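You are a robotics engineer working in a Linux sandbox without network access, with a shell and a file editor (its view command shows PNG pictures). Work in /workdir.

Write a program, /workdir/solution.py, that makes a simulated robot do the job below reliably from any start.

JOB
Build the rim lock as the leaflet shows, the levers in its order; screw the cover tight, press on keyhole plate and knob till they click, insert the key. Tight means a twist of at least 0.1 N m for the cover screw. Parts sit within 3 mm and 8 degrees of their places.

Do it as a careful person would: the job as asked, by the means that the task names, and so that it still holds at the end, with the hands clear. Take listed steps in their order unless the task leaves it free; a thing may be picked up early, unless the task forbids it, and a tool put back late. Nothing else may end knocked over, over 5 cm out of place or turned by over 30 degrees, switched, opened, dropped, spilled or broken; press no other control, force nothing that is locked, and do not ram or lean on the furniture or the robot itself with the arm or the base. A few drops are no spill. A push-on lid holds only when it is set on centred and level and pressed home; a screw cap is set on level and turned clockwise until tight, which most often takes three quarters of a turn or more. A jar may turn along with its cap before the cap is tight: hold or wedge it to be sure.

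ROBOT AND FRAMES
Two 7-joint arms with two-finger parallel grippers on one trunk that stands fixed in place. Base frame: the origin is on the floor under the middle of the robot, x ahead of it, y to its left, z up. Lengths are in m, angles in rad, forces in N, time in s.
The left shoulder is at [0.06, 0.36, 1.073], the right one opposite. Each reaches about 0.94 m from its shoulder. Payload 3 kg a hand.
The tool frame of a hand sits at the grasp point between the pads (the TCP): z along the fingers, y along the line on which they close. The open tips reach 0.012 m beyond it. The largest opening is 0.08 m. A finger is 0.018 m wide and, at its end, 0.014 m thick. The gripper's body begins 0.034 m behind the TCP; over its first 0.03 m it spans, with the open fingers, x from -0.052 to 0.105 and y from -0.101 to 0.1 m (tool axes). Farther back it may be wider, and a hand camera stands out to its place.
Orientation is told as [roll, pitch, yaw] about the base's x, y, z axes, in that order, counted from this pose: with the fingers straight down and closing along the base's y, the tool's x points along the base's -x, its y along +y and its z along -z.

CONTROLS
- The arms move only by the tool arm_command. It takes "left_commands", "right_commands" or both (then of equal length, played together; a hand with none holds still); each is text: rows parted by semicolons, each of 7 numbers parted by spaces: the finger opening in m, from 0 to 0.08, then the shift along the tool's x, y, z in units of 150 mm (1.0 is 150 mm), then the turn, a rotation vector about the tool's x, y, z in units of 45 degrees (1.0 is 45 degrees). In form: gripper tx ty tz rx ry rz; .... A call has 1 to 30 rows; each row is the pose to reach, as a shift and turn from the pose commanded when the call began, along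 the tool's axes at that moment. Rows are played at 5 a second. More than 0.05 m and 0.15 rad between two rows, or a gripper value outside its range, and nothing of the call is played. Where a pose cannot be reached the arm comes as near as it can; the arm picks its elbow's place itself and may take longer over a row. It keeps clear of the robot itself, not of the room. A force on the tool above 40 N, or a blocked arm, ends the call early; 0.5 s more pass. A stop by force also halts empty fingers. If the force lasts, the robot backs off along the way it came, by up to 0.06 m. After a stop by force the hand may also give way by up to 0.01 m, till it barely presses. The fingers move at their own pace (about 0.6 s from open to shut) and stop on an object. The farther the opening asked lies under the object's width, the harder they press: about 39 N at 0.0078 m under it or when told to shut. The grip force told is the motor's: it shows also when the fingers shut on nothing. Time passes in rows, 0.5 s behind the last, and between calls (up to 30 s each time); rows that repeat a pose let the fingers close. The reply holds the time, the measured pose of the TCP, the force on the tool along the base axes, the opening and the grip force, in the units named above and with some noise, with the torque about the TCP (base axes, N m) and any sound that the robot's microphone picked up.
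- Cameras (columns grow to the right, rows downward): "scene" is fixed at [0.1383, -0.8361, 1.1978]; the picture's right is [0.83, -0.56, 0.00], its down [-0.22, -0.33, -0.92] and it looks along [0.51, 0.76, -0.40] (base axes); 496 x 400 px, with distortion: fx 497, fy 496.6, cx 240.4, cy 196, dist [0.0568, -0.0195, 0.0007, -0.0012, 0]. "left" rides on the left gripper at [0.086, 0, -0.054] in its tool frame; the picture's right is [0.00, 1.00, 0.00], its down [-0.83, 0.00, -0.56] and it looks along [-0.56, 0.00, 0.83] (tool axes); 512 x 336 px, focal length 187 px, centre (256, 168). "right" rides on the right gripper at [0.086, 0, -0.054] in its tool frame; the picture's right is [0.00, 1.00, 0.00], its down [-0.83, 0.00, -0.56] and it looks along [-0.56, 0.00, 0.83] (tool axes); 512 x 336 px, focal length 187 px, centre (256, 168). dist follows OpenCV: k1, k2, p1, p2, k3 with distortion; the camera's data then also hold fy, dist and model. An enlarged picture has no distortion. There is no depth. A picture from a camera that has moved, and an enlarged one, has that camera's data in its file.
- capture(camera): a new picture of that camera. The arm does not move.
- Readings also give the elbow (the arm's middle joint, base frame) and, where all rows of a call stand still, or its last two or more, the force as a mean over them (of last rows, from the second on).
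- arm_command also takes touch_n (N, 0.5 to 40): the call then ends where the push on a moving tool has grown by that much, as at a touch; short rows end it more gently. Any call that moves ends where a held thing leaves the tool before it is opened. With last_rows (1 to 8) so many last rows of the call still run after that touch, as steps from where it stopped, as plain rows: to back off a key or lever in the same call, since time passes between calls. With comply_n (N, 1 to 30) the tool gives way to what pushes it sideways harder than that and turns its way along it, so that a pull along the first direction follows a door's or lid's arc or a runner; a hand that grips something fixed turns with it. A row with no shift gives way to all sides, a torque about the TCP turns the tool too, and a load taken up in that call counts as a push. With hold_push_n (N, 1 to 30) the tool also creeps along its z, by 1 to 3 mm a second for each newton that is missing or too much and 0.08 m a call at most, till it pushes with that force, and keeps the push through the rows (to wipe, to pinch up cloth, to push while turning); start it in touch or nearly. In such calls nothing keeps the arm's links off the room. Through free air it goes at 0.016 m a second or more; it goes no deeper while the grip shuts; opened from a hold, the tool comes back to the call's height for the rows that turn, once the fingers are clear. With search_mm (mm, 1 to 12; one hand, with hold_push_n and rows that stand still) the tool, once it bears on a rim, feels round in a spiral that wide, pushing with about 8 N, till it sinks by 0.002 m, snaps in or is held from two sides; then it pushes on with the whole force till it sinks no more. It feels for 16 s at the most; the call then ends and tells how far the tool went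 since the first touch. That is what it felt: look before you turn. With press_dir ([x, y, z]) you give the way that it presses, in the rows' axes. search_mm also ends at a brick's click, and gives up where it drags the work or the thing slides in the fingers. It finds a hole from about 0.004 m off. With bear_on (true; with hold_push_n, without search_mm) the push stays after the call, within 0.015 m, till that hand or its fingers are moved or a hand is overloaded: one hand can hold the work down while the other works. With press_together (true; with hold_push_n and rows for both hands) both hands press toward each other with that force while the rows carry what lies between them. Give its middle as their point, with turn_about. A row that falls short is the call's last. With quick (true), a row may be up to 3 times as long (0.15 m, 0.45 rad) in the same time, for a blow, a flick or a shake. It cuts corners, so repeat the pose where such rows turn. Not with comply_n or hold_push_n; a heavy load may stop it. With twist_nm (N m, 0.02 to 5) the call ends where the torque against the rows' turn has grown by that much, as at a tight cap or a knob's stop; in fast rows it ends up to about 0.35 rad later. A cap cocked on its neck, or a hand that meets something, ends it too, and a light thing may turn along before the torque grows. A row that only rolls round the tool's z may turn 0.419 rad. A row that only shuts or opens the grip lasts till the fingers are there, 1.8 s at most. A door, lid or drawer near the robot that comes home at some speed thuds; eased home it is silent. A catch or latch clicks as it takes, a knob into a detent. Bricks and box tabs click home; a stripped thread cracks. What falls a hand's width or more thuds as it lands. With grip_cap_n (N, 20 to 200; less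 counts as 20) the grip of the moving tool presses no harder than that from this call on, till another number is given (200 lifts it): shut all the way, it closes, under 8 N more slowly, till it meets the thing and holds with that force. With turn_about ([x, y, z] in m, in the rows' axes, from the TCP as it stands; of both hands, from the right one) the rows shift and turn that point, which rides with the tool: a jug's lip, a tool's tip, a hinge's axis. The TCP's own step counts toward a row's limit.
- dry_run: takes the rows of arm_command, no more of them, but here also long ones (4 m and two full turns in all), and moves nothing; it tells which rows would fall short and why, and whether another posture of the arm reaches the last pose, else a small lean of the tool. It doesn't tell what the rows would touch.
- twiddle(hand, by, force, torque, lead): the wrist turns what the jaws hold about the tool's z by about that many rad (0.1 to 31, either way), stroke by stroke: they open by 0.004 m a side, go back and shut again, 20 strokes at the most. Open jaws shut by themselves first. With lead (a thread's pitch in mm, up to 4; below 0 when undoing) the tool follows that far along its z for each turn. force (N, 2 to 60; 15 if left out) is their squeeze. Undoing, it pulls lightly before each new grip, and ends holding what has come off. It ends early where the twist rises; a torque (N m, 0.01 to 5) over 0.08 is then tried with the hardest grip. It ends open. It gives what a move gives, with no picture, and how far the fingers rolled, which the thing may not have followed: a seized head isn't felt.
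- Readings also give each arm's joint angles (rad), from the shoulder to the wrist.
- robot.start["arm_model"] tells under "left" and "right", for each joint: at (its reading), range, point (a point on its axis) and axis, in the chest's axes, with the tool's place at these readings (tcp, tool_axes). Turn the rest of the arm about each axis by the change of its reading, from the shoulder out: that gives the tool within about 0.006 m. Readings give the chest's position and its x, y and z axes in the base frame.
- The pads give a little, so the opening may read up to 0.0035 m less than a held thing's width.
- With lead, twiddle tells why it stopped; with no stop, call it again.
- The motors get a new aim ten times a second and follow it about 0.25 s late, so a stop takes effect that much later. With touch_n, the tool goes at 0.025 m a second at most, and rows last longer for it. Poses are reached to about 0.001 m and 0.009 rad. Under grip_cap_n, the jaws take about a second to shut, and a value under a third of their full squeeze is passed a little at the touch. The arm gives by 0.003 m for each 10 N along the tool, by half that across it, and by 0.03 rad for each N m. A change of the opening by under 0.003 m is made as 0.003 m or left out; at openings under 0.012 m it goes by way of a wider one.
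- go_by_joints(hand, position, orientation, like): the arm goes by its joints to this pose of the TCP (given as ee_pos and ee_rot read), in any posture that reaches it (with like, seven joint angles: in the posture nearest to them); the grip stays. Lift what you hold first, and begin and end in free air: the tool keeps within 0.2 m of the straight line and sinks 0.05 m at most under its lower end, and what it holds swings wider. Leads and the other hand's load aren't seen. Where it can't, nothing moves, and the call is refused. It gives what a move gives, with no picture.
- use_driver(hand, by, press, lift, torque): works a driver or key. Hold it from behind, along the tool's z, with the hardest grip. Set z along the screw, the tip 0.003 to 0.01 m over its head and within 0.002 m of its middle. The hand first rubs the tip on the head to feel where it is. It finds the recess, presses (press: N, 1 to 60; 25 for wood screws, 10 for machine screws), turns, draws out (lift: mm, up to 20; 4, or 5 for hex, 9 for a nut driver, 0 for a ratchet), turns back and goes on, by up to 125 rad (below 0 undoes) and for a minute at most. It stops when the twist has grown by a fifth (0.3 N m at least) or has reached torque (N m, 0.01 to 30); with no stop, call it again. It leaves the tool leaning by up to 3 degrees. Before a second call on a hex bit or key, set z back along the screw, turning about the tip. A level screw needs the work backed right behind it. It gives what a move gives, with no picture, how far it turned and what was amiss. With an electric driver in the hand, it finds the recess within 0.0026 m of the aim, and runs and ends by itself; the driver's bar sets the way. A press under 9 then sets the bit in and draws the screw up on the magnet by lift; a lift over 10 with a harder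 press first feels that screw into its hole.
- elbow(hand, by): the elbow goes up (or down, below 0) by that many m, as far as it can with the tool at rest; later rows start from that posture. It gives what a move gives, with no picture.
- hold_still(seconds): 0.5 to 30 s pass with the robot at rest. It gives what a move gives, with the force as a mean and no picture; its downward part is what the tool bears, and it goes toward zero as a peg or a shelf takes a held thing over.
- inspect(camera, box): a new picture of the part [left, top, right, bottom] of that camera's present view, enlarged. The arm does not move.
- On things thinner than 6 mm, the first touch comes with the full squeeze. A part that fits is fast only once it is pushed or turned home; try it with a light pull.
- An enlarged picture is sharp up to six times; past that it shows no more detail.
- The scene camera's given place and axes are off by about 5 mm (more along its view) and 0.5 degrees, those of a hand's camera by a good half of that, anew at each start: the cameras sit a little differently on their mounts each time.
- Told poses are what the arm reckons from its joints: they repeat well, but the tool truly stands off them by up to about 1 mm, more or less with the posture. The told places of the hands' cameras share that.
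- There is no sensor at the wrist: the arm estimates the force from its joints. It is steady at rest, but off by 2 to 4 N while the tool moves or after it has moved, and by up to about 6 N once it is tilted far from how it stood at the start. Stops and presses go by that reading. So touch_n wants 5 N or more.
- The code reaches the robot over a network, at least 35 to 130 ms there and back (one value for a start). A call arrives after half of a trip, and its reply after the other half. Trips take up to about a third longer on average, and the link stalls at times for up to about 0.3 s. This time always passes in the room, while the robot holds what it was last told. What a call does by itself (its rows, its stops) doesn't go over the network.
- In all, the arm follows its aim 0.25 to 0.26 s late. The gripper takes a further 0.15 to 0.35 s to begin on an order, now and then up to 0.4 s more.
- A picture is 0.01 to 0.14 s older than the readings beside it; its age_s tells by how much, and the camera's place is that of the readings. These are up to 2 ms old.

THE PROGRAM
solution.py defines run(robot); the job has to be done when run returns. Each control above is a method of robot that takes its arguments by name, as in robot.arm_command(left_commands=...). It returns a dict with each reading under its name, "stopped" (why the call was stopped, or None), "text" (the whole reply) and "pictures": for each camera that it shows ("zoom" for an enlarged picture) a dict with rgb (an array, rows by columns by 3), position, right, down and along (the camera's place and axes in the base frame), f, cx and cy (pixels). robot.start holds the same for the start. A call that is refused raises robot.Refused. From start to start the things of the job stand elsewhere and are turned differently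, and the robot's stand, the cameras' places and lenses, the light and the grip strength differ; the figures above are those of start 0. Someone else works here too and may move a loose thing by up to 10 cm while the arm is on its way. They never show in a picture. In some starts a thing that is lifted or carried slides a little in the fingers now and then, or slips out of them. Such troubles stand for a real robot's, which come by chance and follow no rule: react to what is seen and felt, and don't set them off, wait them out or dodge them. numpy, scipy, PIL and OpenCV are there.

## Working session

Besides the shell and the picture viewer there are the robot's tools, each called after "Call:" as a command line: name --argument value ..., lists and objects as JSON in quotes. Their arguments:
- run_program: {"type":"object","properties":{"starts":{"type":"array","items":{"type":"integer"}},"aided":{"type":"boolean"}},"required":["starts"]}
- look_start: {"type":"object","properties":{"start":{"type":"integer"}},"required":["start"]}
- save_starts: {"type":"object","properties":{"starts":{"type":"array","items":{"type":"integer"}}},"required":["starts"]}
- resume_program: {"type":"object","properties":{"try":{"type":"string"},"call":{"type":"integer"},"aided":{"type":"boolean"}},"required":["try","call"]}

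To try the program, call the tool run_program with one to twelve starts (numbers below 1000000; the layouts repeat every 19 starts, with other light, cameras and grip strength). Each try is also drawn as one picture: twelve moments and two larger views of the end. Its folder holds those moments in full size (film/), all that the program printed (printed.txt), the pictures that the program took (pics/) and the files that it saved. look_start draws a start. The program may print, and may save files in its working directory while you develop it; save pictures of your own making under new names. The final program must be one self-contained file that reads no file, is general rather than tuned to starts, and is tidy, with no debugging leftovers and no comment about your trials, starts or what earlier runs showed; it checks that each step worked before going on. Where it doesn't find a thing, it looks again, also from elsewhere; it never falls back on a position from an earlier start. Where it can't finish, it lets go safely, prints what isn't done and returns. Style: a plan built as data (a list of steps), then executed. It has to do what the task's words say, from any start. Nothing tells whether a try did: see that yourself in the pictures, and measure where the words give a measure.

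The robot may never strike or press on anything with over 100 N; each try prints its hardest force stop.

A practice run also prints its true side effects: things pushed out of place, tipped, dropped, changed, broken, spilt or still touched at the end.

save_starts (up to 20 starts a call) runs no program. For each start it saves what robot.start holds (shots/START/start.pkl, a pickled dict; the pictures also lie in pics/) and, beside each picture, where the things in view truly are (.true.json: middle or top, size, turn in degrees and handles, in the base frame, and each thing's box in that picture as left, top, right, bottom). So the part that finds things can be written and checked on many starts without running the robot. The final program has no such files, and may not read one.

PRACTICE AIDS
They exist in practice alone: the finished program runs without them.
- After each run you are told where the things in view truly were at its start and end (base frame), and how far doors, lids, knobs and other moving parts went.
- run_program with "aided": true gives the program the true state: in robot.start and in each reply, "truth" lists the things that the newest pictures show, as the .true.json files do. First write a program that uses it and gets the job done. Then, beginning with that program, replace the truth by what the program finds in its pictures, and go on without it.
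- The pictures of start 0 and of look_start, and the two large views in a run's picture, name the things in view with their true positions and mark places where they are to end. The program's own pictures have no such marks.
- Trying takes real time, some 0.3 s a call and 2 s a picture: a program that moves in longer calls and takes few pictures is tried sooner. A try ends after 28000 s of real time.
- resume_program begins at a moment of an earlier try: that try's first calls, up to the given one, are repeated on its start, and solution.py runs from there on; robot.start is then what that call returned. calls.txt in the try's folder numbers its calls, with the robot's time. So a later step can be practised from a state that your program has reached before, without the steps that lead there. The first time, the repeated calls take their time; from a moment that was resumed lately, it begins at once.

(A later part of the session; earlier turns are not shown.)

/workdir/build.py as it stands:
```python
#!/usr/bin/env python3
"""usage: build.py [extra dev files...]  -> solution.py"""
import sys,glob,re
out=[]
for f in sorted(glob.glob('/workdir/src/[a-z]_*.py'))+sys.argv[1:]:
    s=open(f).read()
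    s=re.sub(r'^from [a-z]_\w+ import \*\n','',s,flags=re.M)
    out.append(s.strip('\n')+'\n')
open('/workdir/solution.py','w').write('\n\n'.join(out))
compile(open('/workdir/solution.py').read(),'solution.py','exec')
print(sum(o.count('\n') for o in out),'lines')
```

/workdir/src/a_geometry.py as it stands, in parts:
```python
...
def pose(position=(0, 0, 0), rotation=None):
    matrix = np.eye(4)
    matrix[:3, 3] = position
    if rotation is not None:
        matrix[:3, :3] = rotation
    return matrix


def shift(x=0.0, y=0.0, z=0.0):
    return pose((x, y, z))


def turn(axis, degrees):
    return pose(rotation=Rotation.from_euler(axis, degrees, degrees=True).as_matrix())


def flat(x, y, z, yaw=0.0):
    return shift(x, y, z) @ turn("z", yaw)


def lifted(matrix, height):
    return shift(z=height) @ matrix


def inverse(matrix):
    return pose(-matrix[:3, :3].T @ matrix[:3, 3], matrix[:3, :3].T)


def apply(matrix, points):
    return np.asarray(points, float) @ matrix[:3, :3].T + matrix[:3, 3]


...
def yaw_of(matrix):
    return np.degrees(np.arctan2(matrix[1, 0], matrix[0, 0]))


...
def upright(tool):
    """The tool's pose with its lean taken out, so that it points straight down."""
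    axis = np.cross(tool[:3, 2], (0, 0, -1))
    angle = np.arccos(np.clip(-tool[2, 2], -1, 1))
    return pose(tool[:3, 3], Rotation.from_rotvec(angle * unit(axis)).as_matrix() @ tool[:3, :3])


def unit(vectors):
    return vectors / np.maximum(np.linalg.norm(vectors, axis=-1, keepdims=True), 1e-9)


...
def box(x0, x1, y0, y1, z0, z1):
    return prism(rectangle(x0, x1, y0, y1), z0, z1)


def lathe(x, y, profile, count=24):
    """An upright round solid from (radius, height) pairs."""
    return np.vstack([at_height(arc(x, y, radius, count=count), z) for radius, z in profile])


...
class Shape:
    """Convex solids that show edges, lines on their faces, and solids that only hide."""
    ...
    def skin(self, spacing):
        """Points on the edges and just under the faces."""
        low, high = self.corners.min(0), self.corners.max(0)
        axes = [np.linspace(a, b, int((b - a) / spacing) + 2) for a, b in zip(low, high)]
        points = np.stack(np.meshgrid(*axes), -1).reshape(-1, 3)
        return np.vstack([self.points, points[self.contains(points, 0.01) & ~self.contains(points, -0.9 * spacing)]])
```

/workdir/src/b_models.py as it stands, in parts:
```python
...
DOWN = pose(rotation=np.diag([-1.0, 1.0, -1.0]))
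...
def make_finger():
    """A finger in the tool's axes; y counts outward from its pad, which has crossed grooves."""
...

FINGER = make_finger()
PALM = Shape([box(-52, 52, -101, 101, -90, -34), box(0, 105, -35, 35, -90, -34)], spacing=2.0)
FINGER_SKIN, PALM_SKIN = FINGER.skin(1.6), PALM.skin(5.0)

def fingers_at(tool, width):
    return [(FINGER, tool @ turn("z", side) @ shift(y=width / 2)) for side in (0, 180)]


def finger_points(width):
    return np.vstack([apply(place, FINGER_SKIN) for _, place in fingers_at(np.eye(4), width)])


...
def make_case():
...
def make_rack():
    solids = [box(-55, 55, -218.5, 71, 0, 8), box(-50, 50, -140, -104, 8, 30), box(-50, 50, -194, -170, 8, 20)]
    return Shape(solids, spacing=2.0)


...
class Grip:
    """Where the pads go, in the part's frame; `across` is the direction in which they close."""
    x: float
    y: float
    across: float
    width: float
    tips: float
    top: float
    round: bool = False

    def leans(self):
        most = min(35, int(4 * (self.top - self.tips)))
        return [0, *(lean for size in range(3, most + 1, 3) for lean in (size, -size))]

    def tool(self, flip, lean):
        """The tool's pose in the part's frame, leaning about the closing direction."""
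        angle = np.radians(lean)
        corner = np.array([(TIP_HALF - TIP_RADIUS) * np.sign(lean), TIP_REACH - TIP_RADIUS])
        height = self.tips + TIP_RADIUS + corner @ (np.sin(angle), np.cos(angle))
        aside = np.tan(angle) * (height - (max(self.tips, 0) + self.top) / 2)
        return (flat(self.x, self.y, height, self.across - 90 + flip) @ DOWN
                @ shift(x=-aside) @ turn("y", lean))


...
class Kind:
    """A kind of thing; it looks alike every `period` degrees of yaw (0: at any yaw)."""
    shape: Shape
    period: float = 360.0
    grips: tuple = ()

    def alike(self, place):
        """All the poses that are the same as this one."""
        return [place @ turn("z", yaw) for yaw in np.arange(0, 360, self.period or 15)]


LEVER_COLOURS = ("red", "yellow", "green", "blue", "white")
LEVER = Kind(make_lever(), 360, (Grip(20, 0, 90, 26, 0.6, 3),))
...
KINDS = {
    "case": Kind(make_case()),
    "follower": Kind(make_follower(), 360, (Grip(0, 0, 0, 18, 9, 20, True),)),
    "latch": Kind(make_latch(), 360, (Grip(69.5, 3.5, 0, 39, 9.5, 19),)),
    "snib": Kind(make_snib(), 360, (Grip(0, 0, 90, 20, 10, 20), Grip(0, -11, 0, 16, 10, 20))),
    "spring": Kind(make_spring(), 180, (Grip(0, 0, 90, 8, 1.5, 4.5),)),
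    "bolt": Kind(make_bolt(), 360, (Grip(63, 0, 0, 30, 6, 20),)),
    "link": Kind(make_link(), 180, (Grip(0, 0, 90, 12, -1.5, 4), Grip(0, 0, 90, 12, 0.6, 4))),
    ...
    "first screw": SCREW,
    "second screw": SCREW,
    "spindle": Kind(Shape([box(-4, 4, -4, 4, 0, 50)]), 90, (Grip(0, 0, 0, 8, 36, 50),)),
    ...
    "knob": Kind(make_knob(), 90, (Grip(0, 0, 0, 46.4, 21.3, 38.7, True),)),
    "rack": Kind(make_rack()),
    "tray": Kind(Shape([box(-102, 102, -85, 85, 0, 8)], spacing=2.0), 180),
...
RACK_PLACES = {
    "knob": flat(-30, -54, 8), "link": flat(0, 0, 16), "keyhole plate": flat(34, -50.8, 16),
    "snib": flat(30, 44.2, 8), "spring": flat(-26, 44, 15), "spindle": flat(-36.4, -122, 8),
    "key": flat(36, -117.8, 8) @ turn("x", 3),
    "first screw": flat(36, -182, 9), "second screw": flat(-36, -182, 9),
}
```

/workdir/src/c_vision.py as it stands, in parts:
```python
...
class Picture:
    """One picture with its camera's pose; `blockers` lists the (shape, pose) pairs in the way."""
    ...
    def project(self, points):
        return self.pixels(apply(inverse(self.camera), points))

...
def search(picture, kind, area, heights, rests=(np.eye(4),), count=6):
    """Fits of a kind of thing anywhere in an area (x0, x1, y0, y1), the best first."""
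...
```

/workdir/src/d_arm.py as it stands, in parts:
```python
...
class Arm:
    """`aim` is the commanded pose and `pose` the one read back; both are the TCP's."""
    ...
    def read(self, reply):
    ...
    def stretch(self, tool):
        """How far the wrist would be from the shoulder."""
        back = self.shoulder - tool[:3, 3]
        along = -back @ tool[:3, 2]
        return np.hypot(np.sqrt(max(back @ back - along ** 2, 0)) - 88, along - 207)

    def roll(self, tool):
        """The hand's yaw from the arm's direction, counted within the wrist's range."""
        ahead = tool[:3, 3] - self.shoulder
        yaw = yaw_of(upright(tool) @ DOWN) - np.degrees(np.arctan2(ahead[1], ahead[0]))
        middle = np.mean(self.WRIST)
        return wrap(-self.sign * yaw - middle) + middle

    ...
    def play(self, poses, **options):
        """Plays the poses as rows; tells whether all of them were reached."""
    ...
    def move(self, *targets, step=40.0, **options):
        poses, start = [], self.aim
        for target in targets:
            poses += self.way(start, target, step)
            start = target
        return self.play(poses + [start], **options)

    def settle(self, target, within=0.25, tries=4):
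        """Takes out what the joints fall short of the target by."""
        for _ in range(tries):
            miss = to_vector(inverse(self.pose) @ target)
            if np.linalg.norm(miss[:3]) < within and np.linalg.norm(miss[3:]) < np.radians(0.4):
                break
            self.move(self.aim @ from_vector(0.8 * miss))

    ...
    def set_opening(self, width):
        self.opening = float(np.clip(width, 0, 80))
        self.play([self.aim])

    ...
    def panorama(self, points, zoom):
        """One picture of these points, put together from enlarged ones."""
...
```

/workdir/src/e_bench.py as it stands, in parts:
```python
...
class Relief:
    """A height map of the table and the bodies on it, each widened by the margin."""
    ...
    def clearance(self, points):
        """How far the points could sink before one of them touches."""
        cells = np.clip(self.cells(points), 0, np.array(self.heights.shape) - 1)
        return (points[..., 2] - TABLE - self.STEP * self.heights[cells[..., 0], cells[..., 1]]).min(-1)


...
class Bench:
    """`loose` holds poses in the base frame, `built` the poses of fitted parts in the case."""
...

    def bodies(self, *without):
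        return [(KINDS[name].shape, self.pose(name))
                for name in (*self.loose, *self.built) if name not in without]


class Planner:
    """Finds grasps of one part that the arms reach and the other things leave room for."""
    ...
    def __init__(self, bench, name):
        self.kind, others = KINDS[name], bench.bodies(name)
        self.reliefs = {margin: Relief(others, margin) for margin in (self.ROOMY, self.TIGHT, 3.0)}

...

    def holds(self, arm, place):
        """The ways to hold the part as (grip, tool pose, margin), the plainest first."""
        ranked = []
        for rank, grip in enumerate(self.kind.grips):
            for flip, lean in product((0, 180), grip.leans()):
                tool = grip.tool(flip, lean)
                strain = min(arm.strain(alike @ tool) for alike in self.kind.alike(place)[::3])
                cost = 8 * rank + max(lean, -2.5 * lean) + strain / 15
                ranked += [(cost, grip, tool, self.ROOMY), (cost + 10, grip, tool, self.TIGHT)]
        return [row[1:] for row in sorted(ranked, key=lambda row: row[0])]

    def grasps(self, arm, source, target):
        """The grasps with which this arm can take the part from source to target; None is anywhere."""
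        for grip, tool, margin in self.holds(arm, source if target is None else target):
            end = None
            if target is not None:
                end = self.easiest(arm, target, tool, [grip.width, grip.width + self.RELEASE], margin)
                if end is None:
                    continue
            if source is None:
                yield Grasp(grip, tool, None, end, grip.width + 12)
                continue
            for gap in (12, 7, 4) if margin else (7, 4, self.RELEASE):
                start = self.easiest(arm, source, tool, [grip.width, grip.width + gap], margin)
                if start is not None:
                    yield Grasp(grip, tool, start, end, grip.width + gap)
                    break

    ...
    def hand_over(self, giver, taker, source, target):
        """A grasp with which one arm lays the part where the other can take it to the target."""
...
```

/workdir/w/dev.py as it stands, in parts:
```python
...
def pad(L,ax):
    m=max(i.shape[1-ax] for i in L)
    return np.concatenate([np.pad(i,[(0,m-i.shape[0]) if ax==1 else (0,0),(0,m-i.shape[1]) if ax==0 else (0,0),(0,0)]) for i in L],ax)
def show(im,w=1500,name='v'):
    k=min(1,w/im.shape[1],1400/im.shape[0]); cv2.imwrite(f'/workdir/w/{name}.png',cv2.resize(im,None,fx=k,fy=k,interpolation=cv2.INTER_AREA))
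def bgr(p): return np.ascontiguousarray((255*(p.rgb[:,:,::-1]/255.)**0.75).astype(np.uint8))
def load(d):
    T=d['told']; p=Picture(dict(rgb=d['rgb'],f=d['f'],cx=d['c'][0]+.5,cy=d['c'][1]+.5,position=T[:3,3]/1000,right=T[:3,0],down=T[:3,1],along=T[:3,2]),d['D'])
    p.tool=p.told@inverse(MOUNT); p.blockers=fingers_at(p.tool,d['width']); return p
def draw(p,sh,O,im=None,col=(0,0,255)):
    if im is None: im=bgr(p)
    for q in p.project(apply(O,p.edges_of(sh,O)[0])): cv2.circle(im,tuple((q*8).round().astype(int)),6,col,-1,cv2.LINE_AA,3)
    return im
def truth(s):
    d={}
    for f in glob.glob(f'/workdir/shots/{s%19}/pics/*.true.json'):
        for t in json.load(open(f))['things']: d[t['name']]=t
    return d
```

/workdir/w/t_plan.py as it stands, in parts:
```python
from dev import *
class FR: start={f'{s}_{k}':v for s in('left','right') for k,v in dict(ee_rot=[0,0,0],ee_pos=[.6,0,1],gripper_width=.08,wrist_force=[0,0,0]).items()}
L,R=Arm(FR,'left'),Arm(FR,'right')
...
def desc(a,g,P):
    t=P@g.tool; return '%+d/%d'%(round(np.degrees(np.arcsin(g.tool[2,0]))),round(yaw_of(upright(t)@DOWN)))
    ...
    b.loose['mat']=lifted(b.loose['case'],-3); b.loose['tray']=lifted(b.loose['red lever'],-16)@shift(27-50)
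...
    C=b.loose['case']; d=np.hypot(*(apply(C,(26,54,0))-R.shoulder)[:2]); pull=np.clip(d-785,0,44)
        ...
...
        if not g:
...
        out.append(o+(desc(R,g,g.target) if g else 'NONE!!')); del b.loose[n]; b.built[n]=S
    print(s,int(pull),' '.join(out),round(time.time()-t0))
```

```bash
cd /workdir/w && python3 - <<'E'
p='t_plan.py'; s=open(p).read()
s=s.replace("b.loose['leaflet']=flat(b.loose['case'][0,3]+148,-139,746,2); b.loose['screwdriver']=flat(625,-70,740,85)","b.loose.update(pickle.load(open('/workdir/w/leafposes.pkl','rb'))[s])")
s=s.replace("out.append(o+(desc(R,g,g.target) if g else 'NONE!!'));","""if not g:
            A=L if n in('bolt','latch','follower') else R
            print(' ',n,'target ok',next(P.grasps(R,None,tg),None) is not None,'source ok',next(P.grasps(A,b.pose(n),None),None) is not None)
            gr=KINDS[n].grips[0]
            for fl in (0,180):
              for le in gr.leans():
                t=b.pose(n)@gr.tool(fl,le)
                if A.stretch(t)<722 and A.stretch(t)>700: print('    ',fl,le,'st %.0f roll %.0f fing %.1f palm %.1f'%(A.stretch(t),A.roll(t),P.reliefs[0].clearance(apply(t,finger_points(gr.width+4))),P.reliefs[3].clearance(apply(t,PALM_SKIN))))
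        out.append(o+(desc(R,g,g.target) if g else 'NONE!!'));""").replace("        if not g:\n            A=","        if not g:\n            A=")
s=s.replace("print(s,int(pull),' '.join(out),round(time.time()-t0))","print(s,int(pull),' '.join(o for o in out if 'NONE' in o or re.search(r'[+-](1[2-9]|[23]\\d)/',o) and o[:3] not in('fir','key','ros')),round(time.time()-t0))").replace("from dev import *","from dev import *\nimport re")
open(p,'w').write(s)
E
python3 t_plan.py $(seq 0 18)
```

```text
0 44 bol L+15/174>+0/21 3
  bolt target ok True source ok False
     0 24 st 717 roll 162 fing 6.0 palm 2.2
     0 27 st 711 roll 162 fing 6.0 palm -1.0
     0 30 st 706 roll 162 fing 6.0 palm -4.2
     0 33 st 701 roll 162 fing 6.1 palm -7.5
     180 -24 st 717 roll -18 fing 6.0 palm -4.6
     180 -27 st 711 roll -18 fing 6.0 palm -10.5
     180 -30 st 706 roll -18 fing 6.0 palm -13.8
     180 -33 st 701 roll -18 fing 6.1 palm -19.7
1 28 bol NONE!! 3
  latch target ok True source ok False
     0 30 st 721 roll 159 fing 9.5 palm 23.3
     0 33 st 716 roll 159 fing 9.6 palm 20.0
     180 -30 st 721 roll -21 fing 9.5 palm -0.2
     180 -33 st 716 roll -21 fing 9.6 palm -5.9
  spring target ok True source ok False
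     0 12 st 721 roll -99 fing 8.6 palm 6.6
     180 -12 st 721 roll 81 fing 8.6 palm 6.7
2 44 lat NONE!! spr NONE!! 3
  spring target ok True source ok False
  bolt target ok False source ok False
     0 33 st 720 roll 155 fing 6.1 palm 16.5
     180 -33 st 720 roll -25 fing 6.1 palm -9.5
3 37 spr NONE!! bol NONE!! 3
4 44 bol L+21/168>+0/1 3
  spring target ok True source ok False
  bolt target ok True source ok False
     0 21 st 719 roll 164 fing 6.0 palm 5.4
     0 24 st 713 roll 164 fing 6.0 palm 2.2
     0 27 st 707 roll 164 fing 6.0 palm -1.0
     0 30 st 702 roll 164 fing 6.0 palm -4.2
     180 -21 st 719 roll -16 fing 6.0 palm 5.4
     180 -24 st 713 roll -16 fing 6.0 palm -0.3
     180 -27 st 707 roll -16 fing 6.0 palm -6.0
     180 -30 st 702 roll -16 fing 6.0 palm -11.7
5 44 spr NONE!! bol NONE!! 3
6 42 lat L+21/166>+0/-11 3
  spring target ok True source ok False
     0 0 st 720 roll -100 fing 8.5 palm -22.0
     0 3 st 718 roll -100 fing 8.5 palm -24.6
     0 -3 st 722 roll -100 fing 8.5 palm -19.4
     0 6 st 717 roll -100 fing 8.5 palm -27.2
     0 9 st 715 roll -100 fing 8.6 palm -30.0
     0 12 st 714 roll -99 fing 8.6 palm -32.8
     180 0 st 720 roll 80 fing 8.5 palm -22.0
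     180 3 st 722 roll 80 fing 8.5 palm -19.4
     180 -3 st 718 roll 80 fing 8.5 palm -24.5
     180 -6 st 717 roll 80 fing 8.5 palm -27.1
     180 -9 st 715 roll 80 fing 8.6 palm -29.8
     180 -12 st 714 roll 81 fing 8.6 palm -32.8
7 37 spr NONE!! 3
  bolt target ok True source ok False
     0 24 st 720 roll 160 fing 6.0 palm 2.2
     0 27 st 714 roll 160 fing 6.0 palm -1.0
     0 30 st 709 roll 160 fing 6.0 palm -4.2
     0 33 st 705 roll 160 fing 6.1 palm -7.5
     180 -24 st 720 roll -20 fing 6.0 palm -0.3
     180 -27 st 714 roll -20 fing 6.0 palm -6.0
     180 -30 st 709 roll -20 fing 6.0 palm -11.7
     180 -33 st 705 roll -20 fing 6.1 palm -16.1
8 44 lat L+12/-167>+0/-1 bol NONE!! 3
  spring target ok True source ok True
     0 0 st 719 roll -100 fing 8.5 palm 9.3
     0 3 st 717 roll -100 fing 8.5 palm 8.5
     0 -3 st 721 roll -100 fing 8.5 palm 8.1
     0 6 st 716 roll -100 fing 8.5 palm 7.7
     0 9 st 714 roll -100 fing 8.6 palm 7.5
     0 12 st 713 roll -99 fing 8.6 palm 6.6
     180 0 st 719 roll 80 fing 8.5 palm 9.3
     180 3 st 721 roll 80 fing 8.5 palm 8.0
     180 -3 st 717 roll 80 fing 8.5 palm 8.6
     180 -6 st 716 roll 80 fing 8.5 palm 7.8
     180 -9 st 714 roll 80 fing 8.6 palm 7.5
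     180 -12 st 713 roll 81 fing 8.6 palm 6.7
  bolt target ok False source ok False
     0 33 st 719 roll 161 fing 6.1 palm 16.5
     180 -33 st 719 roll -19 fing 6.1 palm -28.4
9 31 lat L+24/-168>+0/-2 spr NONE!! bol NONE!! 3
  latch target ok True source ok False
10 44 lat NONE!! 3
  spring target ok True source ok False
     0 9 st 721 roll -99 fing 8.6 palm -7.1
     0 12 st 720 roll -99 fing 8.6 palm -9.2
     180 -9 st 721 roll 81 fing 8.6 palm -7.1
     180 -12 st 720 roll 81 fing 8.6 palm -9.2
  red lever target ok False source ok True
     0 3 st 721 roll 226 fing 8.6 palm 41.8
     0 6 st 714 roll 226 fing 8.6 palm 40.1
     0 9 st 707 roll 226 fing 8.7 palm 38.1
     180 -3 st 721 roll 46 fing 8.6 palm 41.8
     180 -6 st 714 roll 46 fing 8.6 palm 39.7
     180 -9 st 707 roll 46 fing 8.7 palm 38.3
  yellow lever target ok False source ok False
  green lever target ok False source ok True
     0 -6 st 704 roll 223 fing 8.6 palm 35.1
     0 -9 st 712 roll 223 fing 8.7 palm 29.5
     180 6 st 704 roll 43 fing 8.6 palm 43.2
     180 9 st 712 roll 43 fing 8.7 palm 35.8
  blue lever target ok False source ok False
  white lever target ok False source ok False
  first screw target ok False source ok True
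  keyhole plate target ok False source ok True
11 35 spr NONE!! red NONE!! yel NONE!! gre NONE!! blu NONE!! whi NONE!! fir NONE!! key NONE!! 27
12 30 lat L+27/161>+0/-5 bol L+12/165>+3/-5 3
  spring target ok True source ok False
13 44 spr NONE!! bol L+18/163>+3/9 3
14 44 lat L+24/-179>+0/2 bol L+18/-156>+0/2 3
15 31 fol L+0/-39>+12/163 3
  spring target ok True source ok False
  bolt target ok False source ok True
     0 15 st 722 roll 139 fing 6.0 palm 35.4
     0 18 st 716 roll 139 fing 6.0 palm 32.4
     0 21 st 710 roll 139 fing 6.0 palm 29.4
     0 24 st 705 roll 139 fing 6.0 palm 26.2
     0 27 st 701 roll 139 fing 6.0 palm 23.0
     180 -15 st 722 roll -41 fing 6.0 palm 21.7
     180 -18 st 716 roll -41 fing 6.0 palm 16.1
     180 -21 st 710 roll -41 fing 6.0 palm 10.4
     180 -24 st 705 roll -41 fing 6.0 palm 4.7
     180 -27 st 701 roll -41 fing 6.0 palm -1.0
16 20 lat L+15/-161>+0/6 spr NONE!! bol NONE!! 4
  spring target ok True source ok False
  bolt target ok False source ok False
17 15 spr NONE!! bol NONE!! 3
  spring target ok True source ok False
  bolt target ok False source ok True
     0 15 st 719 roll 146 fing 6.0 palm 11.4
     0 18 st 713 roll 146 fing 6.0 palm 8.4
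     0 21 st 707 roll 146 fing 6.0 palm 5.4
     0 24 st 701 roll 146 fing 6.0 palm 2.2
     180 -15 st 719 roll -34 fing 6.0 palm 11.4
     180 -18 st 713 roll -34 fing 6.0 palm 8.4
     180 -21 st 707 roll -34 fing 6.0 palm 5.4
     180 -24 st 701 roll -34 fing 6.0 palm 2.2
18 44 lat L+30/160>+0/-3 spr NONE!! bol NONE!! 4
```

```bash
cd /workdir && cat > w/x_palm.py <<'E'
import pickle
def run(robot):
    a=Arm(robot,'right'); l=Arm(robot,'left'); Y=-330
    def probe(yaw,z,x0,y=Y):
        T=flat(x0,y,z,yaw)@DOWN; a.move(T); a.settle(T,tries=1)
        a.play([shift(3*k)@a.aim for k in range(1,60)],touch_n=6)
        x=a.pose[0,3]; zz=a.pose[2,3]; a.move(flat(x0,y,z,yaw)@DOWN); return x,zz
    a.set_opening(0); a.move(flat(430,Y,900,0)@DOWN)
    e=[probe(0,740,500,y)[0]+8.8 for y in (Y-80,Y+80,Y)]; print('edge',np.round(e,1))
    for yaw,x0 in ((0,480),(30,440),(60,420),(90,420),(120,420),(150,420),(180,420)):
        a.move(flat(420,Y,740,yaw)@DOWN)
        r=[probe(yaw,740-d,x0) for d in (37,42,50,62,80)]
        print(yaw,[(round(740-z),round(e[2]-x,1)) for x,z in r])
    a.move(flat(420,Y,900,180)@DOWN); a.move(flat(600,-150,1000,0)@DOWN); a.set_opening(30)
    l.move(flat(600,130,950,-90)@turn('y',-35)@DOWN); out=[]
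    for yaw in (0,90,-90):
        a.move(flat(600,-150,950,yaw)@DOWN)
        p=l.panorama(apply(a.pose,box(-110,110,-110,110,-150,15)),3); out.append(dict(rgb=p.rgb,f=p.focal,c=p.centre,told=p.told,D=l.correction,width=l.width,tool=a.pose))
    pickle.dump(out,open('palm.pkl','wb'))
E
python3 build.py w/x_palm.py
```

```text
1056 lines
```

Call:
run_program --starts '[0]'

```text
start 0: the program ran to its end; ended at 286 s after 183 calls; force stops 0; side effects: none; picture: runs/011_start0/film.png
truly, at the start (base frame, m): rim lock case middle [0.783, -0.074, 0.758], turned -69.0 degrees; dead bolt middle [0.858, 0.135, 0.75], turned -96.0 degrees; red lever middle [0.678, 0.149, 0.757], turned -101.0 degrees; yellow lever middle [0.755, 0.239, 0.757], turned -101.0 degrees; green lever middle [0.621, 0.16, 0.757], turned -101.0 degrees; blue lever middle [0.698, 0.251, 0.757], turned -101.0 degrees; white lever middle [0.735, 0.137, 0.757], turned -101.0 degrees; bevelled latch middle [0.845, 0.304, 0.749], turned -95.0 degrees; brass follower middle [0.657, 0.389, 0.75], turned -71.0 degrees; latch spring middle [0.83, -0.258, 0.759], turned -92.0 degrees; copper link middle [0.785, -0.282, 0.758], turned -92.0 degrees; snib slide middle [0.828, -0.314, 0.758], turned -92.0 degrees; black lock cover middle [0.698, -0.454, 0.746], turned -82.0 degrees; square spindle middle [0.664, -0.242, 0.773], turned -92.0 degrees; brass rose middle [0.646, 0.261, 0.752], turned -101.0 degrees; long door key middle [0.664, -0.315, 0.786], turned -92.0 degrees
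truly, at the end (base frame, m): rim lock case middle [0.783, -0.074, 0.758], turned -69.0 degrees; dead bolt middle [0.858, 0.135, 0.75], turned -96.0 degrees; red lever middle [0.678, 0.149, 0.757], turned -101.0 degrees; yellow lever middle [0.755, 0.239, 0.757], turned -101.0 degrees; green lever middle [0.621, 0.16, 0.757], turned -101.0 degrees; blue lever middle [0.698, 0.251, 0.757], turned -101.0 degrees; white lever middle [0.735, 0.137, 0.757], turned -101.0 degrees; bevelled latch middle [0.845, 0.304, 0.749], turned -95.0 degrees; brass follower middle [0.657, 0.389, 0.75], turned -71.0 degrees; latch spring middle [0.864, -0.246, 0.759], turned -89.0 degrees; copper link middle [0.82, -0.273, 0.758], turned -89.0 degrees; snib slide middle [0.865, -0.302, 0.758], turned -89.0 degrees; black lock cover middle [0.698, -0.454, 0.746], turned -82.0 degrees; square spindle middle [0.698, -0.239, 0.773], turned -89.0 degrees; brass rose middle [0.646, 0.261, 0.752], turned -101.0 degrees; long door key middle [0.701, -0.312, 0.786], turned -89.0 degrees
edge [545.2 545.  545. ]
0 [(37, np.float64(16.8)), (42, np.float64(18.3)), (50, np.float64(51.9)), (62, np.float64(52.0)), (80, np.float64(51.9))]
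30 [(37, np.float64(60.7)), (42, np.float64(62.0)), (50, np.float64(64.1)), (63, np.float64(65.8)), (80, np.float64(66.5))]
60 [(37, np.float64(88.1)), (41, np.float64(91.4)), (51, np.float64(94.3)), (62, np.float64(94.9)), (80, np.float64(94.4))]
90 [(36, np.float64(94.3)), (42, np.float64(99.7)), (50, np.float64(100.2)), (62, np.float64(100.2)), (80, np.float64(99.7))]
120 [(37, np.float64(89.0)), (41, np.float64(90.8)), (50, np.float64(94.5)), (62, np.float64(94.4)), (80, np.float64(94.6))]
150 [(37, np.float64(59.2)), (41, np.float64(61.4)), (50, np.float64(87.7)), (62, np.float64(94.9)), (80, np.float64(100.2))]
180 [(36, np.float64(32.0)), (43, np.float64(48.6)), (49, np.float64(43.5)), (62, np.float64(103.7)), (80, np.float64(108.4))]
```

```bash
cd /workdir/w && cat > t_palm.py <<'E'
from dev import *
o=pickle.load(open('../runs/011_start0/palm.pkl','rb')); ims=[]
for d in o:
    p=load(d); p.blockers=[]; im=draw(p,PALM,d['tool']); ims.append(im)
show(pad(ims,1),1500)
E
python3 t_palm.py
```

```text
(no output)
```

View /workdir/w/v.png

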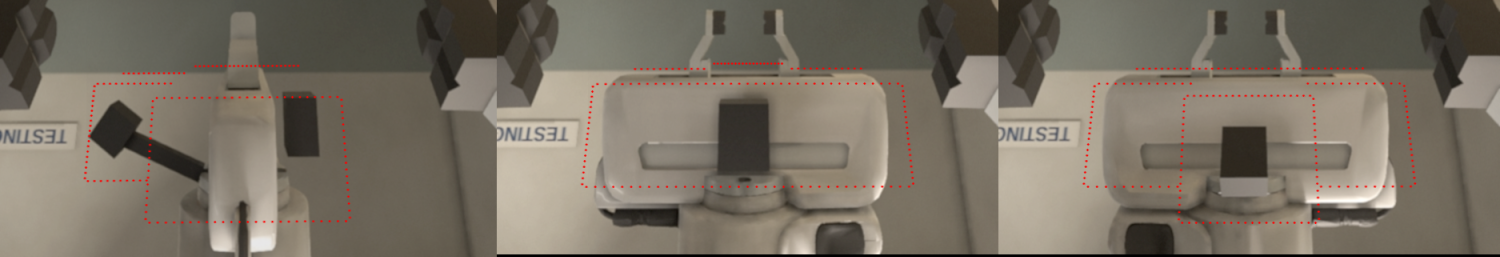

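```bash
cd /workdir/w && cat > t_palm.py <<'E'
from dev import *
o=pickle.load(open('../runs/011_start0/palm.pkl','rb')); P=[load(d) for d in o]; W=[p.rgb.shape[1] for p in P]; k=min(1,1500/sum(W)); print(W,k)
def bp(i,uv,axis,val):
    p=P[i]; u=np.array(uv,float)/k-(sum(W[:i]),0); C=inverse(o[i]['tool'])@p.camera; r=C[:3,:3]@np.r_[(u-p.centre)/p.focal,1]; return (C[:3,3]+r*(val-C[axis,3])/r[axis]).round()
print('cam',[bp(0,q,1,15) for q in [(118,100),(141,121),(114,158),(89,137)]])
print('box',[bp(0,q,1,16) for q in [(283,92),(318,92),(320,156),(286,156)]])
print('palm',[bp(0,q,1,95) for q in [(216,95),(272,95),(210,140),(276,140),(210,250),(276,250)]])
print('box w',[bp(1,q,0,-52) for q in [(719,104),(768,104),(718,175),(770,175)]])
print('cam w',[bp(2,q,0,100) for q in [(1222,128),(1266,128),(1221,178),(1268,178)]])
E
python3 t_palm.py
```

```text
[621, 627, 627] 0.8
cam [array([ 93.,  15., -47.]), array([ 75.,  15., -60.]), array([ 92.,  15., -82.]), array([111.,  15., -70.])]
box [array([-26.,  16., -42.]), array([-52.,  16., -42.]), array([-51.,  16., -82.]), array([-27.,  16., -82.])]
palm [array([ 17.,  95., -34.]), array([-14.,  95., -34.]), array([ 20.,  95., -56.]), array([-16.,  95., -56.]), array([  19.,   95., -104.]), array([ -14.,   95., -104.])]
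box w [array([-52.,  18., -46.]), array([-52., -13., -46.]), array([-52.,  18., -84.]), array([-52., -14., -84.])]
cam w [array([100., -14., -50.]), array([100.,   9., -50.]), array([100., -14., -73.]), array([100.,  10., -73.])]
```

```bash
cd /workdir/w
python3 - <<'E'
from dev import *
ims=[]
for s in (10,11,13,5):
    d=pickle.load(open(f'../shots/{s}/start.pkl','rb')); p=Picture(d['pictures']['scene']); c=p.project(np.array([[720.,-80,750]]))[0].astype(int)
    im=bgr(p)[c[1]-70:c[1]+70,c[0]-110:c[0]+110]; ims.append(cv2.resize(im,None,fx=2.5,fy=2.5,interpolation=cv2.INTER_CUBIC))
show(pad([pad(ims[:2],1),pad(ims[2:],1)],0))
E
```

```text
(no output)
```

View /workdir/w/v.png

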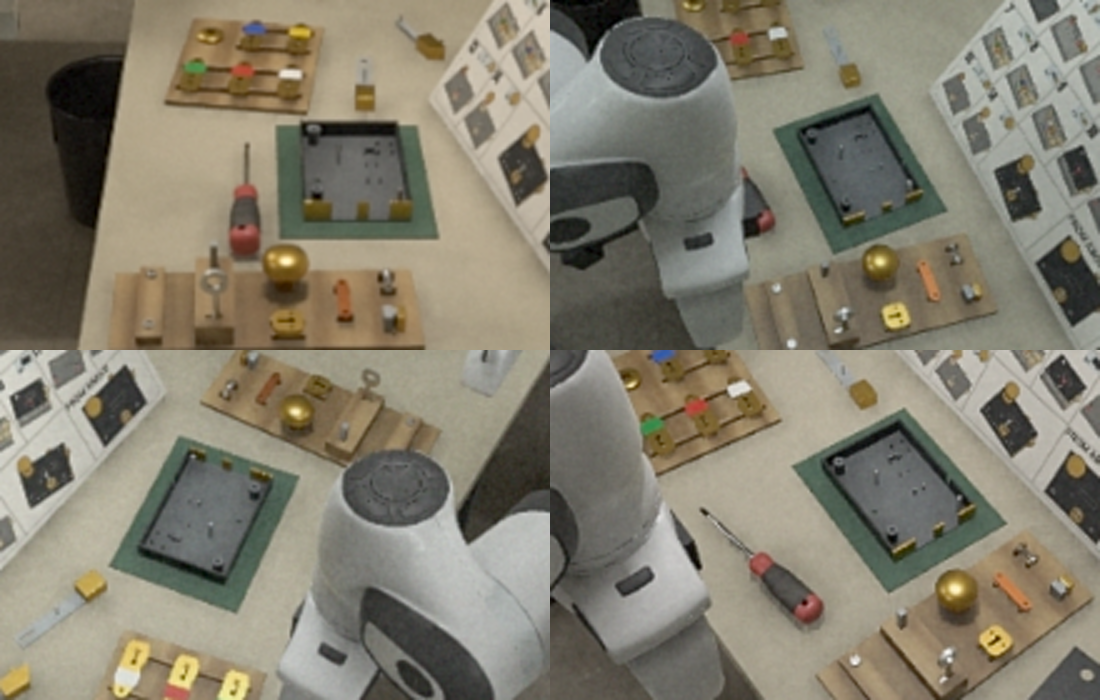

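```bash
cd /workdir && python3 - <<'E'
p='src/b_models.py'; s=open(p).read()
old=s[s.index("PALM = Shape("):s.index("def fingers_at")]
s=s.replace(old,'''PALM = make_palm()
FINGER_SKIN, PALM_SKIN = FINGER.skin(1.6), PALM.skin(4.0)


''')
s=s.replace('''FINGER = make_finger()
''','''def make_palm():
    """The gripper's body with the box on its back, the camera on its stalk, and the wrist."""
    def across(outline, half):
        return np.array([(x, y, z) for x, z in outline for y in (-half, half)], float)

    body = [box(-18, 18, -95, 95, -40, -34), box(-21, 21, -101, 101, -60, -40), box(-32, 32, -104, 104, -105, -90)]
    return Shape([np.vstack(body), box(-52, -20, -17, 17, -86, -44), lathe(0, 0, [(50, -150), (50, -100)]),
                  across([(92, -45), (73, -59), (92, -84), (111, -70)], 14),
                  across([(80, -62), (85, -75), (30, -105), (25, -92)], 8)], spacing=2.0)


FINGER = make_finger()
''')
s=s.replace("most = min(35, int(4 * (self.top - self.tips)))","most = min(self.most, int(4 * (self.top - self.tips)))")
s=s.replace('''    round: bool = False
''','''    round: bool = False
    most: int = 21
''')
s=s.replace('''    """A kind of thing; it looks alike every `period` degrees of yaw (0: at any yaw)."""''','''    """A kind of thing, carried by its `grips` and slid by its `handles`.

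    It looks alike every `period` degrees of yaw (0: at any yaw).
    """''')
s=s.replace('''    grips: tuple = ()
''','''    grips: tuple = ()
    handles: tuple = ()
''')
s=s.replace('''LEVER_COLOURS = (''','''def round_pin(x, width, tips, top):
    return tuple(Grip(x, 0, across, width, tips, top, True, 33) for across in range(0, 180, 15))


LEVER_COLOURS = (''')
s=s.replace('"case": Kind(make_case()),','"case": Kind(make_case(), handles=tuple(Grip(x, -54.5, 90, 3, 12, 24) for x in (12, -8, -28))),')
s=s.replace('(Grip(69.5, 3.5, 0, 39, 9.5, 19),)),','(Grip(69.5, 3.5, 0, 39, 9.5, 19),), round_pin(-8, 4, 8.7, 17)),')
s=s.replace('(Grip(63, 0, 0, 30, 6, 20),)),','(Grip(63, 0, 0, 30, 6, 20),), round_pin(14, 4.3, 5, 20)),')
s=s.replace('"rack": Kind(make_rack()),','"rack": Kind(make_rack(), handles=(Grip(0, -182, 90, 24, 11, 20),)),')
open(p,'w').write(s)

p='src/e_bench.py'; s=open(p).read()
s=s.replace('''        self.kind, others = KINDS[name], bench.bodies(name)
''','''        self.bench, self.name = bench, name
        self.kind, others = KINDS[name], bench.bodies(name)
''')
s=s.replace('''    def holds(self, arm, place):''','''    def holds(self, arm, place, grips):''')
s=s.replace("for rank, grip in enumerate(self.kind.grips):","for rank, grip in enumerate(grips):")
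s=s.replace("cost = 8 * rank + max(lean, -2.5 * lean) + strain / 15","cost = 8 * rank / max(len(grips) - 1, 1) + max(lean, -2.5 * lean) + strain / 15")
s=s.replace("def grasps(self, arm, source, target):","def grasps(self, arm, source, target, grips=None):")
s=s.replace("self.holds(arm, source if target is None else target):","self.holds(arm, source if target is None else target, grips or self.kind.grips):")
s+='''
    def slide(self, arm, distance):
        """A grasp that slides the thing toward the arm, by as much of the distance as there is room for."""
        source = self.bench.pose(self.name)
        relief = Relief(self.bench.bodies(self.name, *self.bench.load_of(self.name)), 4.0)
        toward = pose(unit((arm.shoulder - apply(source, self.kind.shape.middle)) * (1, 1, 0)))
        moves = sorted(product(np.arange(distance, 0, -4.0), (0, 12, -12, 25, -25, 45, -45)),
                       key=lambda move: -move[0] * np.cos(np.radians(move[1])))
        grasps = list(islice(self.grasps(arm, source, None, self.kind.handles), 12))
        for (length, angle), grasp in product(moves, grasps):
            points = apply(source, np.vstack([self.kind.shape.points + (0, 0, 1.5),
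                                              apply(grasp.tool, finger_points(grasp.opening)[::4])]))
            move = length * (turn("z", angle) @ toward)[:3, 3]
            if all(relief.clearance(points + share * move) > 0 for share in (1, 0.75, 0.5, 0.25)):
                grasp.target = pose(move) @ source
                return grasp
        return None
'''
s=s.replace('''    def bodies(self, *without):''','''    def load_of(self, name):
        """The things that ride on this one."""
        if name == "case":
            return list(self.built)
        if name != "rack":
            return []
        return [part for part, place in RACK_PLACES.items() if part in self.loose
                and np.linalg.norm((self.loose[part] - self.loose[name] @ place)[:3, 3]) < 8]

    def put(self, name, place):
        """Notes a thing's new pose; what rides on it goes along."""
        for part in set(self.load_of(name)) & set(self.loose):
            self.loose[part] = place @ inverse(self.loose[name]) @ self.loose[part]
        self.loose[name] = place

    def bodies(self, *without):''')
open(p,'w').write(s)
E
cat > w/t_plan.py <<'E'
from dev import *
import re
class FR: start={f'{s}_{k}':v for s in('left','right') for k,v in dict(ee_rot=[0,0,0],ee_pos=[.6,0,1],gripper_width=.08,wrist_force=[0,0,0]).items()}
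L,R=Arm(FR,'left'),Arm(FR,'right')
N={'case':'rim lock case','bolt':'dead bolt','latch':'bevelled latch','follower':'brass follower','cover':'black lock cover','rose':'brass rose',**{f'{c} lever':f'{c} lever' for c in LEVER_COLOURS}}
SE=[('follower',flat(-50,38,3)),('latch',flat(0,22,3)),('snib',flat(26,54,3)),('spring',flat(-28.3,22,3)),('bolt',flat(0,-14,3)),('link',flat(-29,22,11))]+[(f'{c} lever',flat(-22,-14,6+3*i)) for i,c in enumerate(LEVER_COLOURS)]+[('cover',flat(0,0,24)),('first screw',flat(52,-41,16)),('second screw',flat(-62,-40,16)),('spindle',flat(-50,38,3)),('keyhole plate',flat(10,-38,27)),('rose',flat(-50,38,27)),('key',flat(10,-38,3)),('knob',flat(-50,38,36))]
def desc(a,g,P):
    t=P@g.tool; return '%+d/%d'%(round(np.degrees(np.arcsin(g.tool[2,0]))),round(yaw_of(upright(t)@DOWN)))
for s in map(int,sys.argv[1:]):
    T=truth(s); b=Bench()
    for n,m in N.items():
        t=T[m]; sh=KINDS[n].shape; b.loose[n]=flat(t['centre'][0]*1e3,t['centre'][1]*1e3,t['foot_top_z'][0]*1e3,t['yaw'])@shift(*-sh.middle[:2])
    t=T['copper link']; rk=b.loose['rack']=flat(t['centre'][0]*1e3,t['centre'][1]*1e3,740,t['yaw'])
    for n,P in RACK_PLACES.items(): b.loose[n]=rk@P
    b.loose['mat']=lifted(b.loose['case'],-3); b.loose['tray']=lifted(b.loose['red lever'],-16)@shift(27-50)
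    b.loose.update(pickle.load(open('/workdir/w/leafposes.pkl','rb'))[s])
    if s in(11,13): b.loose['screwdriver']=flat(625,-70,740,90)
    out=[]; t0=time.time()
    for n,pt in (('rack',(-26,44,0)),('case',(26,54,0))):
        d=np.clip(np.hypot(*(apply(b.pose(n),pt)-R.shoulder)[:2])-780,0,44)
        if d>3:
            g=Planner(b,n).slide(R,d); out.append('[%s %d/%d]'%(n,np.linalg.norm((g.target-g.source)[:3,3]) if g else -1,d))
            if g: b.put(n,g.target)
    for n,S in SE:
        tg=b.pose('case')@S; P=Planner(b,n); g=next(P.grasps(R,b.pose(n),tg),None); o=n[:3]+' '
        if not g:
            h=P.hand_over(L,R,b.pose(n),tg)
            if not h and KINDS[n].handles:
                k=P.slide(L,70); o+='SL'
                if k: o+=desc(L,k,k.source)+'(%d)'%np.linalg.norm((k.target-k.source)[:3,3]); b.put(n,k.target); h=P.hand_over(L,R,b.pose(n),tg)
            if h: o+='L'+desc(L,h,h.source)+'>'; b.loose[n]=h.target; g=next(P.grasps(R,b.pose(n),tg),None)
        out.append(o+(desc(R,g,g.target) if g else 'NONE!!%d'%(next(P.grasps(R,None,tg),None) is not None))); del b.loose[n]; b.built[n]=S
    print(s,' '.join(o for o in out if 'NONE' in o or '[' in o or re.search(r'(\+(9|1\d|[23]\d)|-[1-9]\d?)/',o)),round(time.time()-t0))
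E
cd w; python3 t_plan.py $(seq 0 18)
```

```text
0 [case 43/44] bol L+15/174>+0/21 red -6/111 key +12/21 ros +21/111 1
1 [rack 8/8] [case 33/33] bol SL+21/-180(70)L+0/0>+0/-8 key +15/-8 ros +15/127 2
2 [rack 27/27] [case 44/44] lat SL+21/-170(69)L+6/-170>+0/10 bol L+9/168>+0/10 red -3/100 key +12/10 ros +18/115 2
3 [rack 35/35] [case 42/42] bol SL+27/-173(69)L+6/-173>+0/-8 red -6/82 key +15/-8 ros +15/127 2
4 [rack 13/13] [case 44/44] sni -6/91 bol L+21/168>+0/1 key +15/1 ros +9/151 1
5 [rack 30/30] [case 43/44] bol SL+18/175(69)L+0/-5>+0/-4 red -6/86 key +15/-4 ros +18/131 1
6 [rack 3/3] [case 44/44] lat L+21/166>+0/-11 key +12/-11 2
7 [rack 21/21] [case 42/42] key +15/1 ros +12/121 1
8 [case 44/44] lat L+12/-167>+0/-1 bol SL+21/-180(69)L-3/0>+0/-1 key +12/-1 ros +12/134 1
9 [rack 20/20] [case 36/36] lat SL+15/-153(69)L+0/12>+0/-2 bol SL+27/-180(69)L+6/-180>+0/-2 key +15/-2 ros +18/133 2
10 [rack 3/3] [case 44/44] fol L+0/-15>+9/-180 lat SL+18/-156(69)L+9/-156>+0/0 sni -3/0 spr -6/90 bol L+9/177>+0/0 lin -6/90 red -6/90 spi +9/-180 key +15/0 ros +18/150 kno +9/-180 1
11 [rack 26/26] [case 40/40] red -9/98 key +12/8 ros +18/113 1
12 [rack 7/7] [case 35/35] fol L+6/-147>-3/-5 lat SLNONE!!1 bol L+12/165>+0/-5 red -6/85 key +12/-5 ros +15/130 2
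13 [rack 40/40] [case 43/44] fol L+0/4>-3/9 lat L-6/-22>+0/9 bol L+18/163>+0/9 key +15/9 ros +12/129 1
14 [rack 6/6] [case 44/44] fol L+0/8>+9/-178 lat SL+18/-164(70)L+0/1>+0/2 bol L+18/-156>+0/2 key +12/2 1
15 [rack 8/8] [case 36/36] fol L+0/-39>+9/163 lat L+9/-171>+0/-17 bol L+9/-174>+0/-17 red -6/73 key +15/-17 ros +12/148 1
16 [rack 37/37] [case 25/25] lat L+15/-161>+0/6 bol L+21/-157>+0/6 red -6/96 key +15/6 ros +9/111 1
17 [rack 30/30] [case 20/20] bol SL+15/-145(66)L+3/-145>+0/-1 key +15/-1 1
18 [rack 33/33] [case 44/44] lat SLNONE!!1 bol L+18/-165>+0/-3 red -6/87 key +15/-3 ros +15/132 2
```

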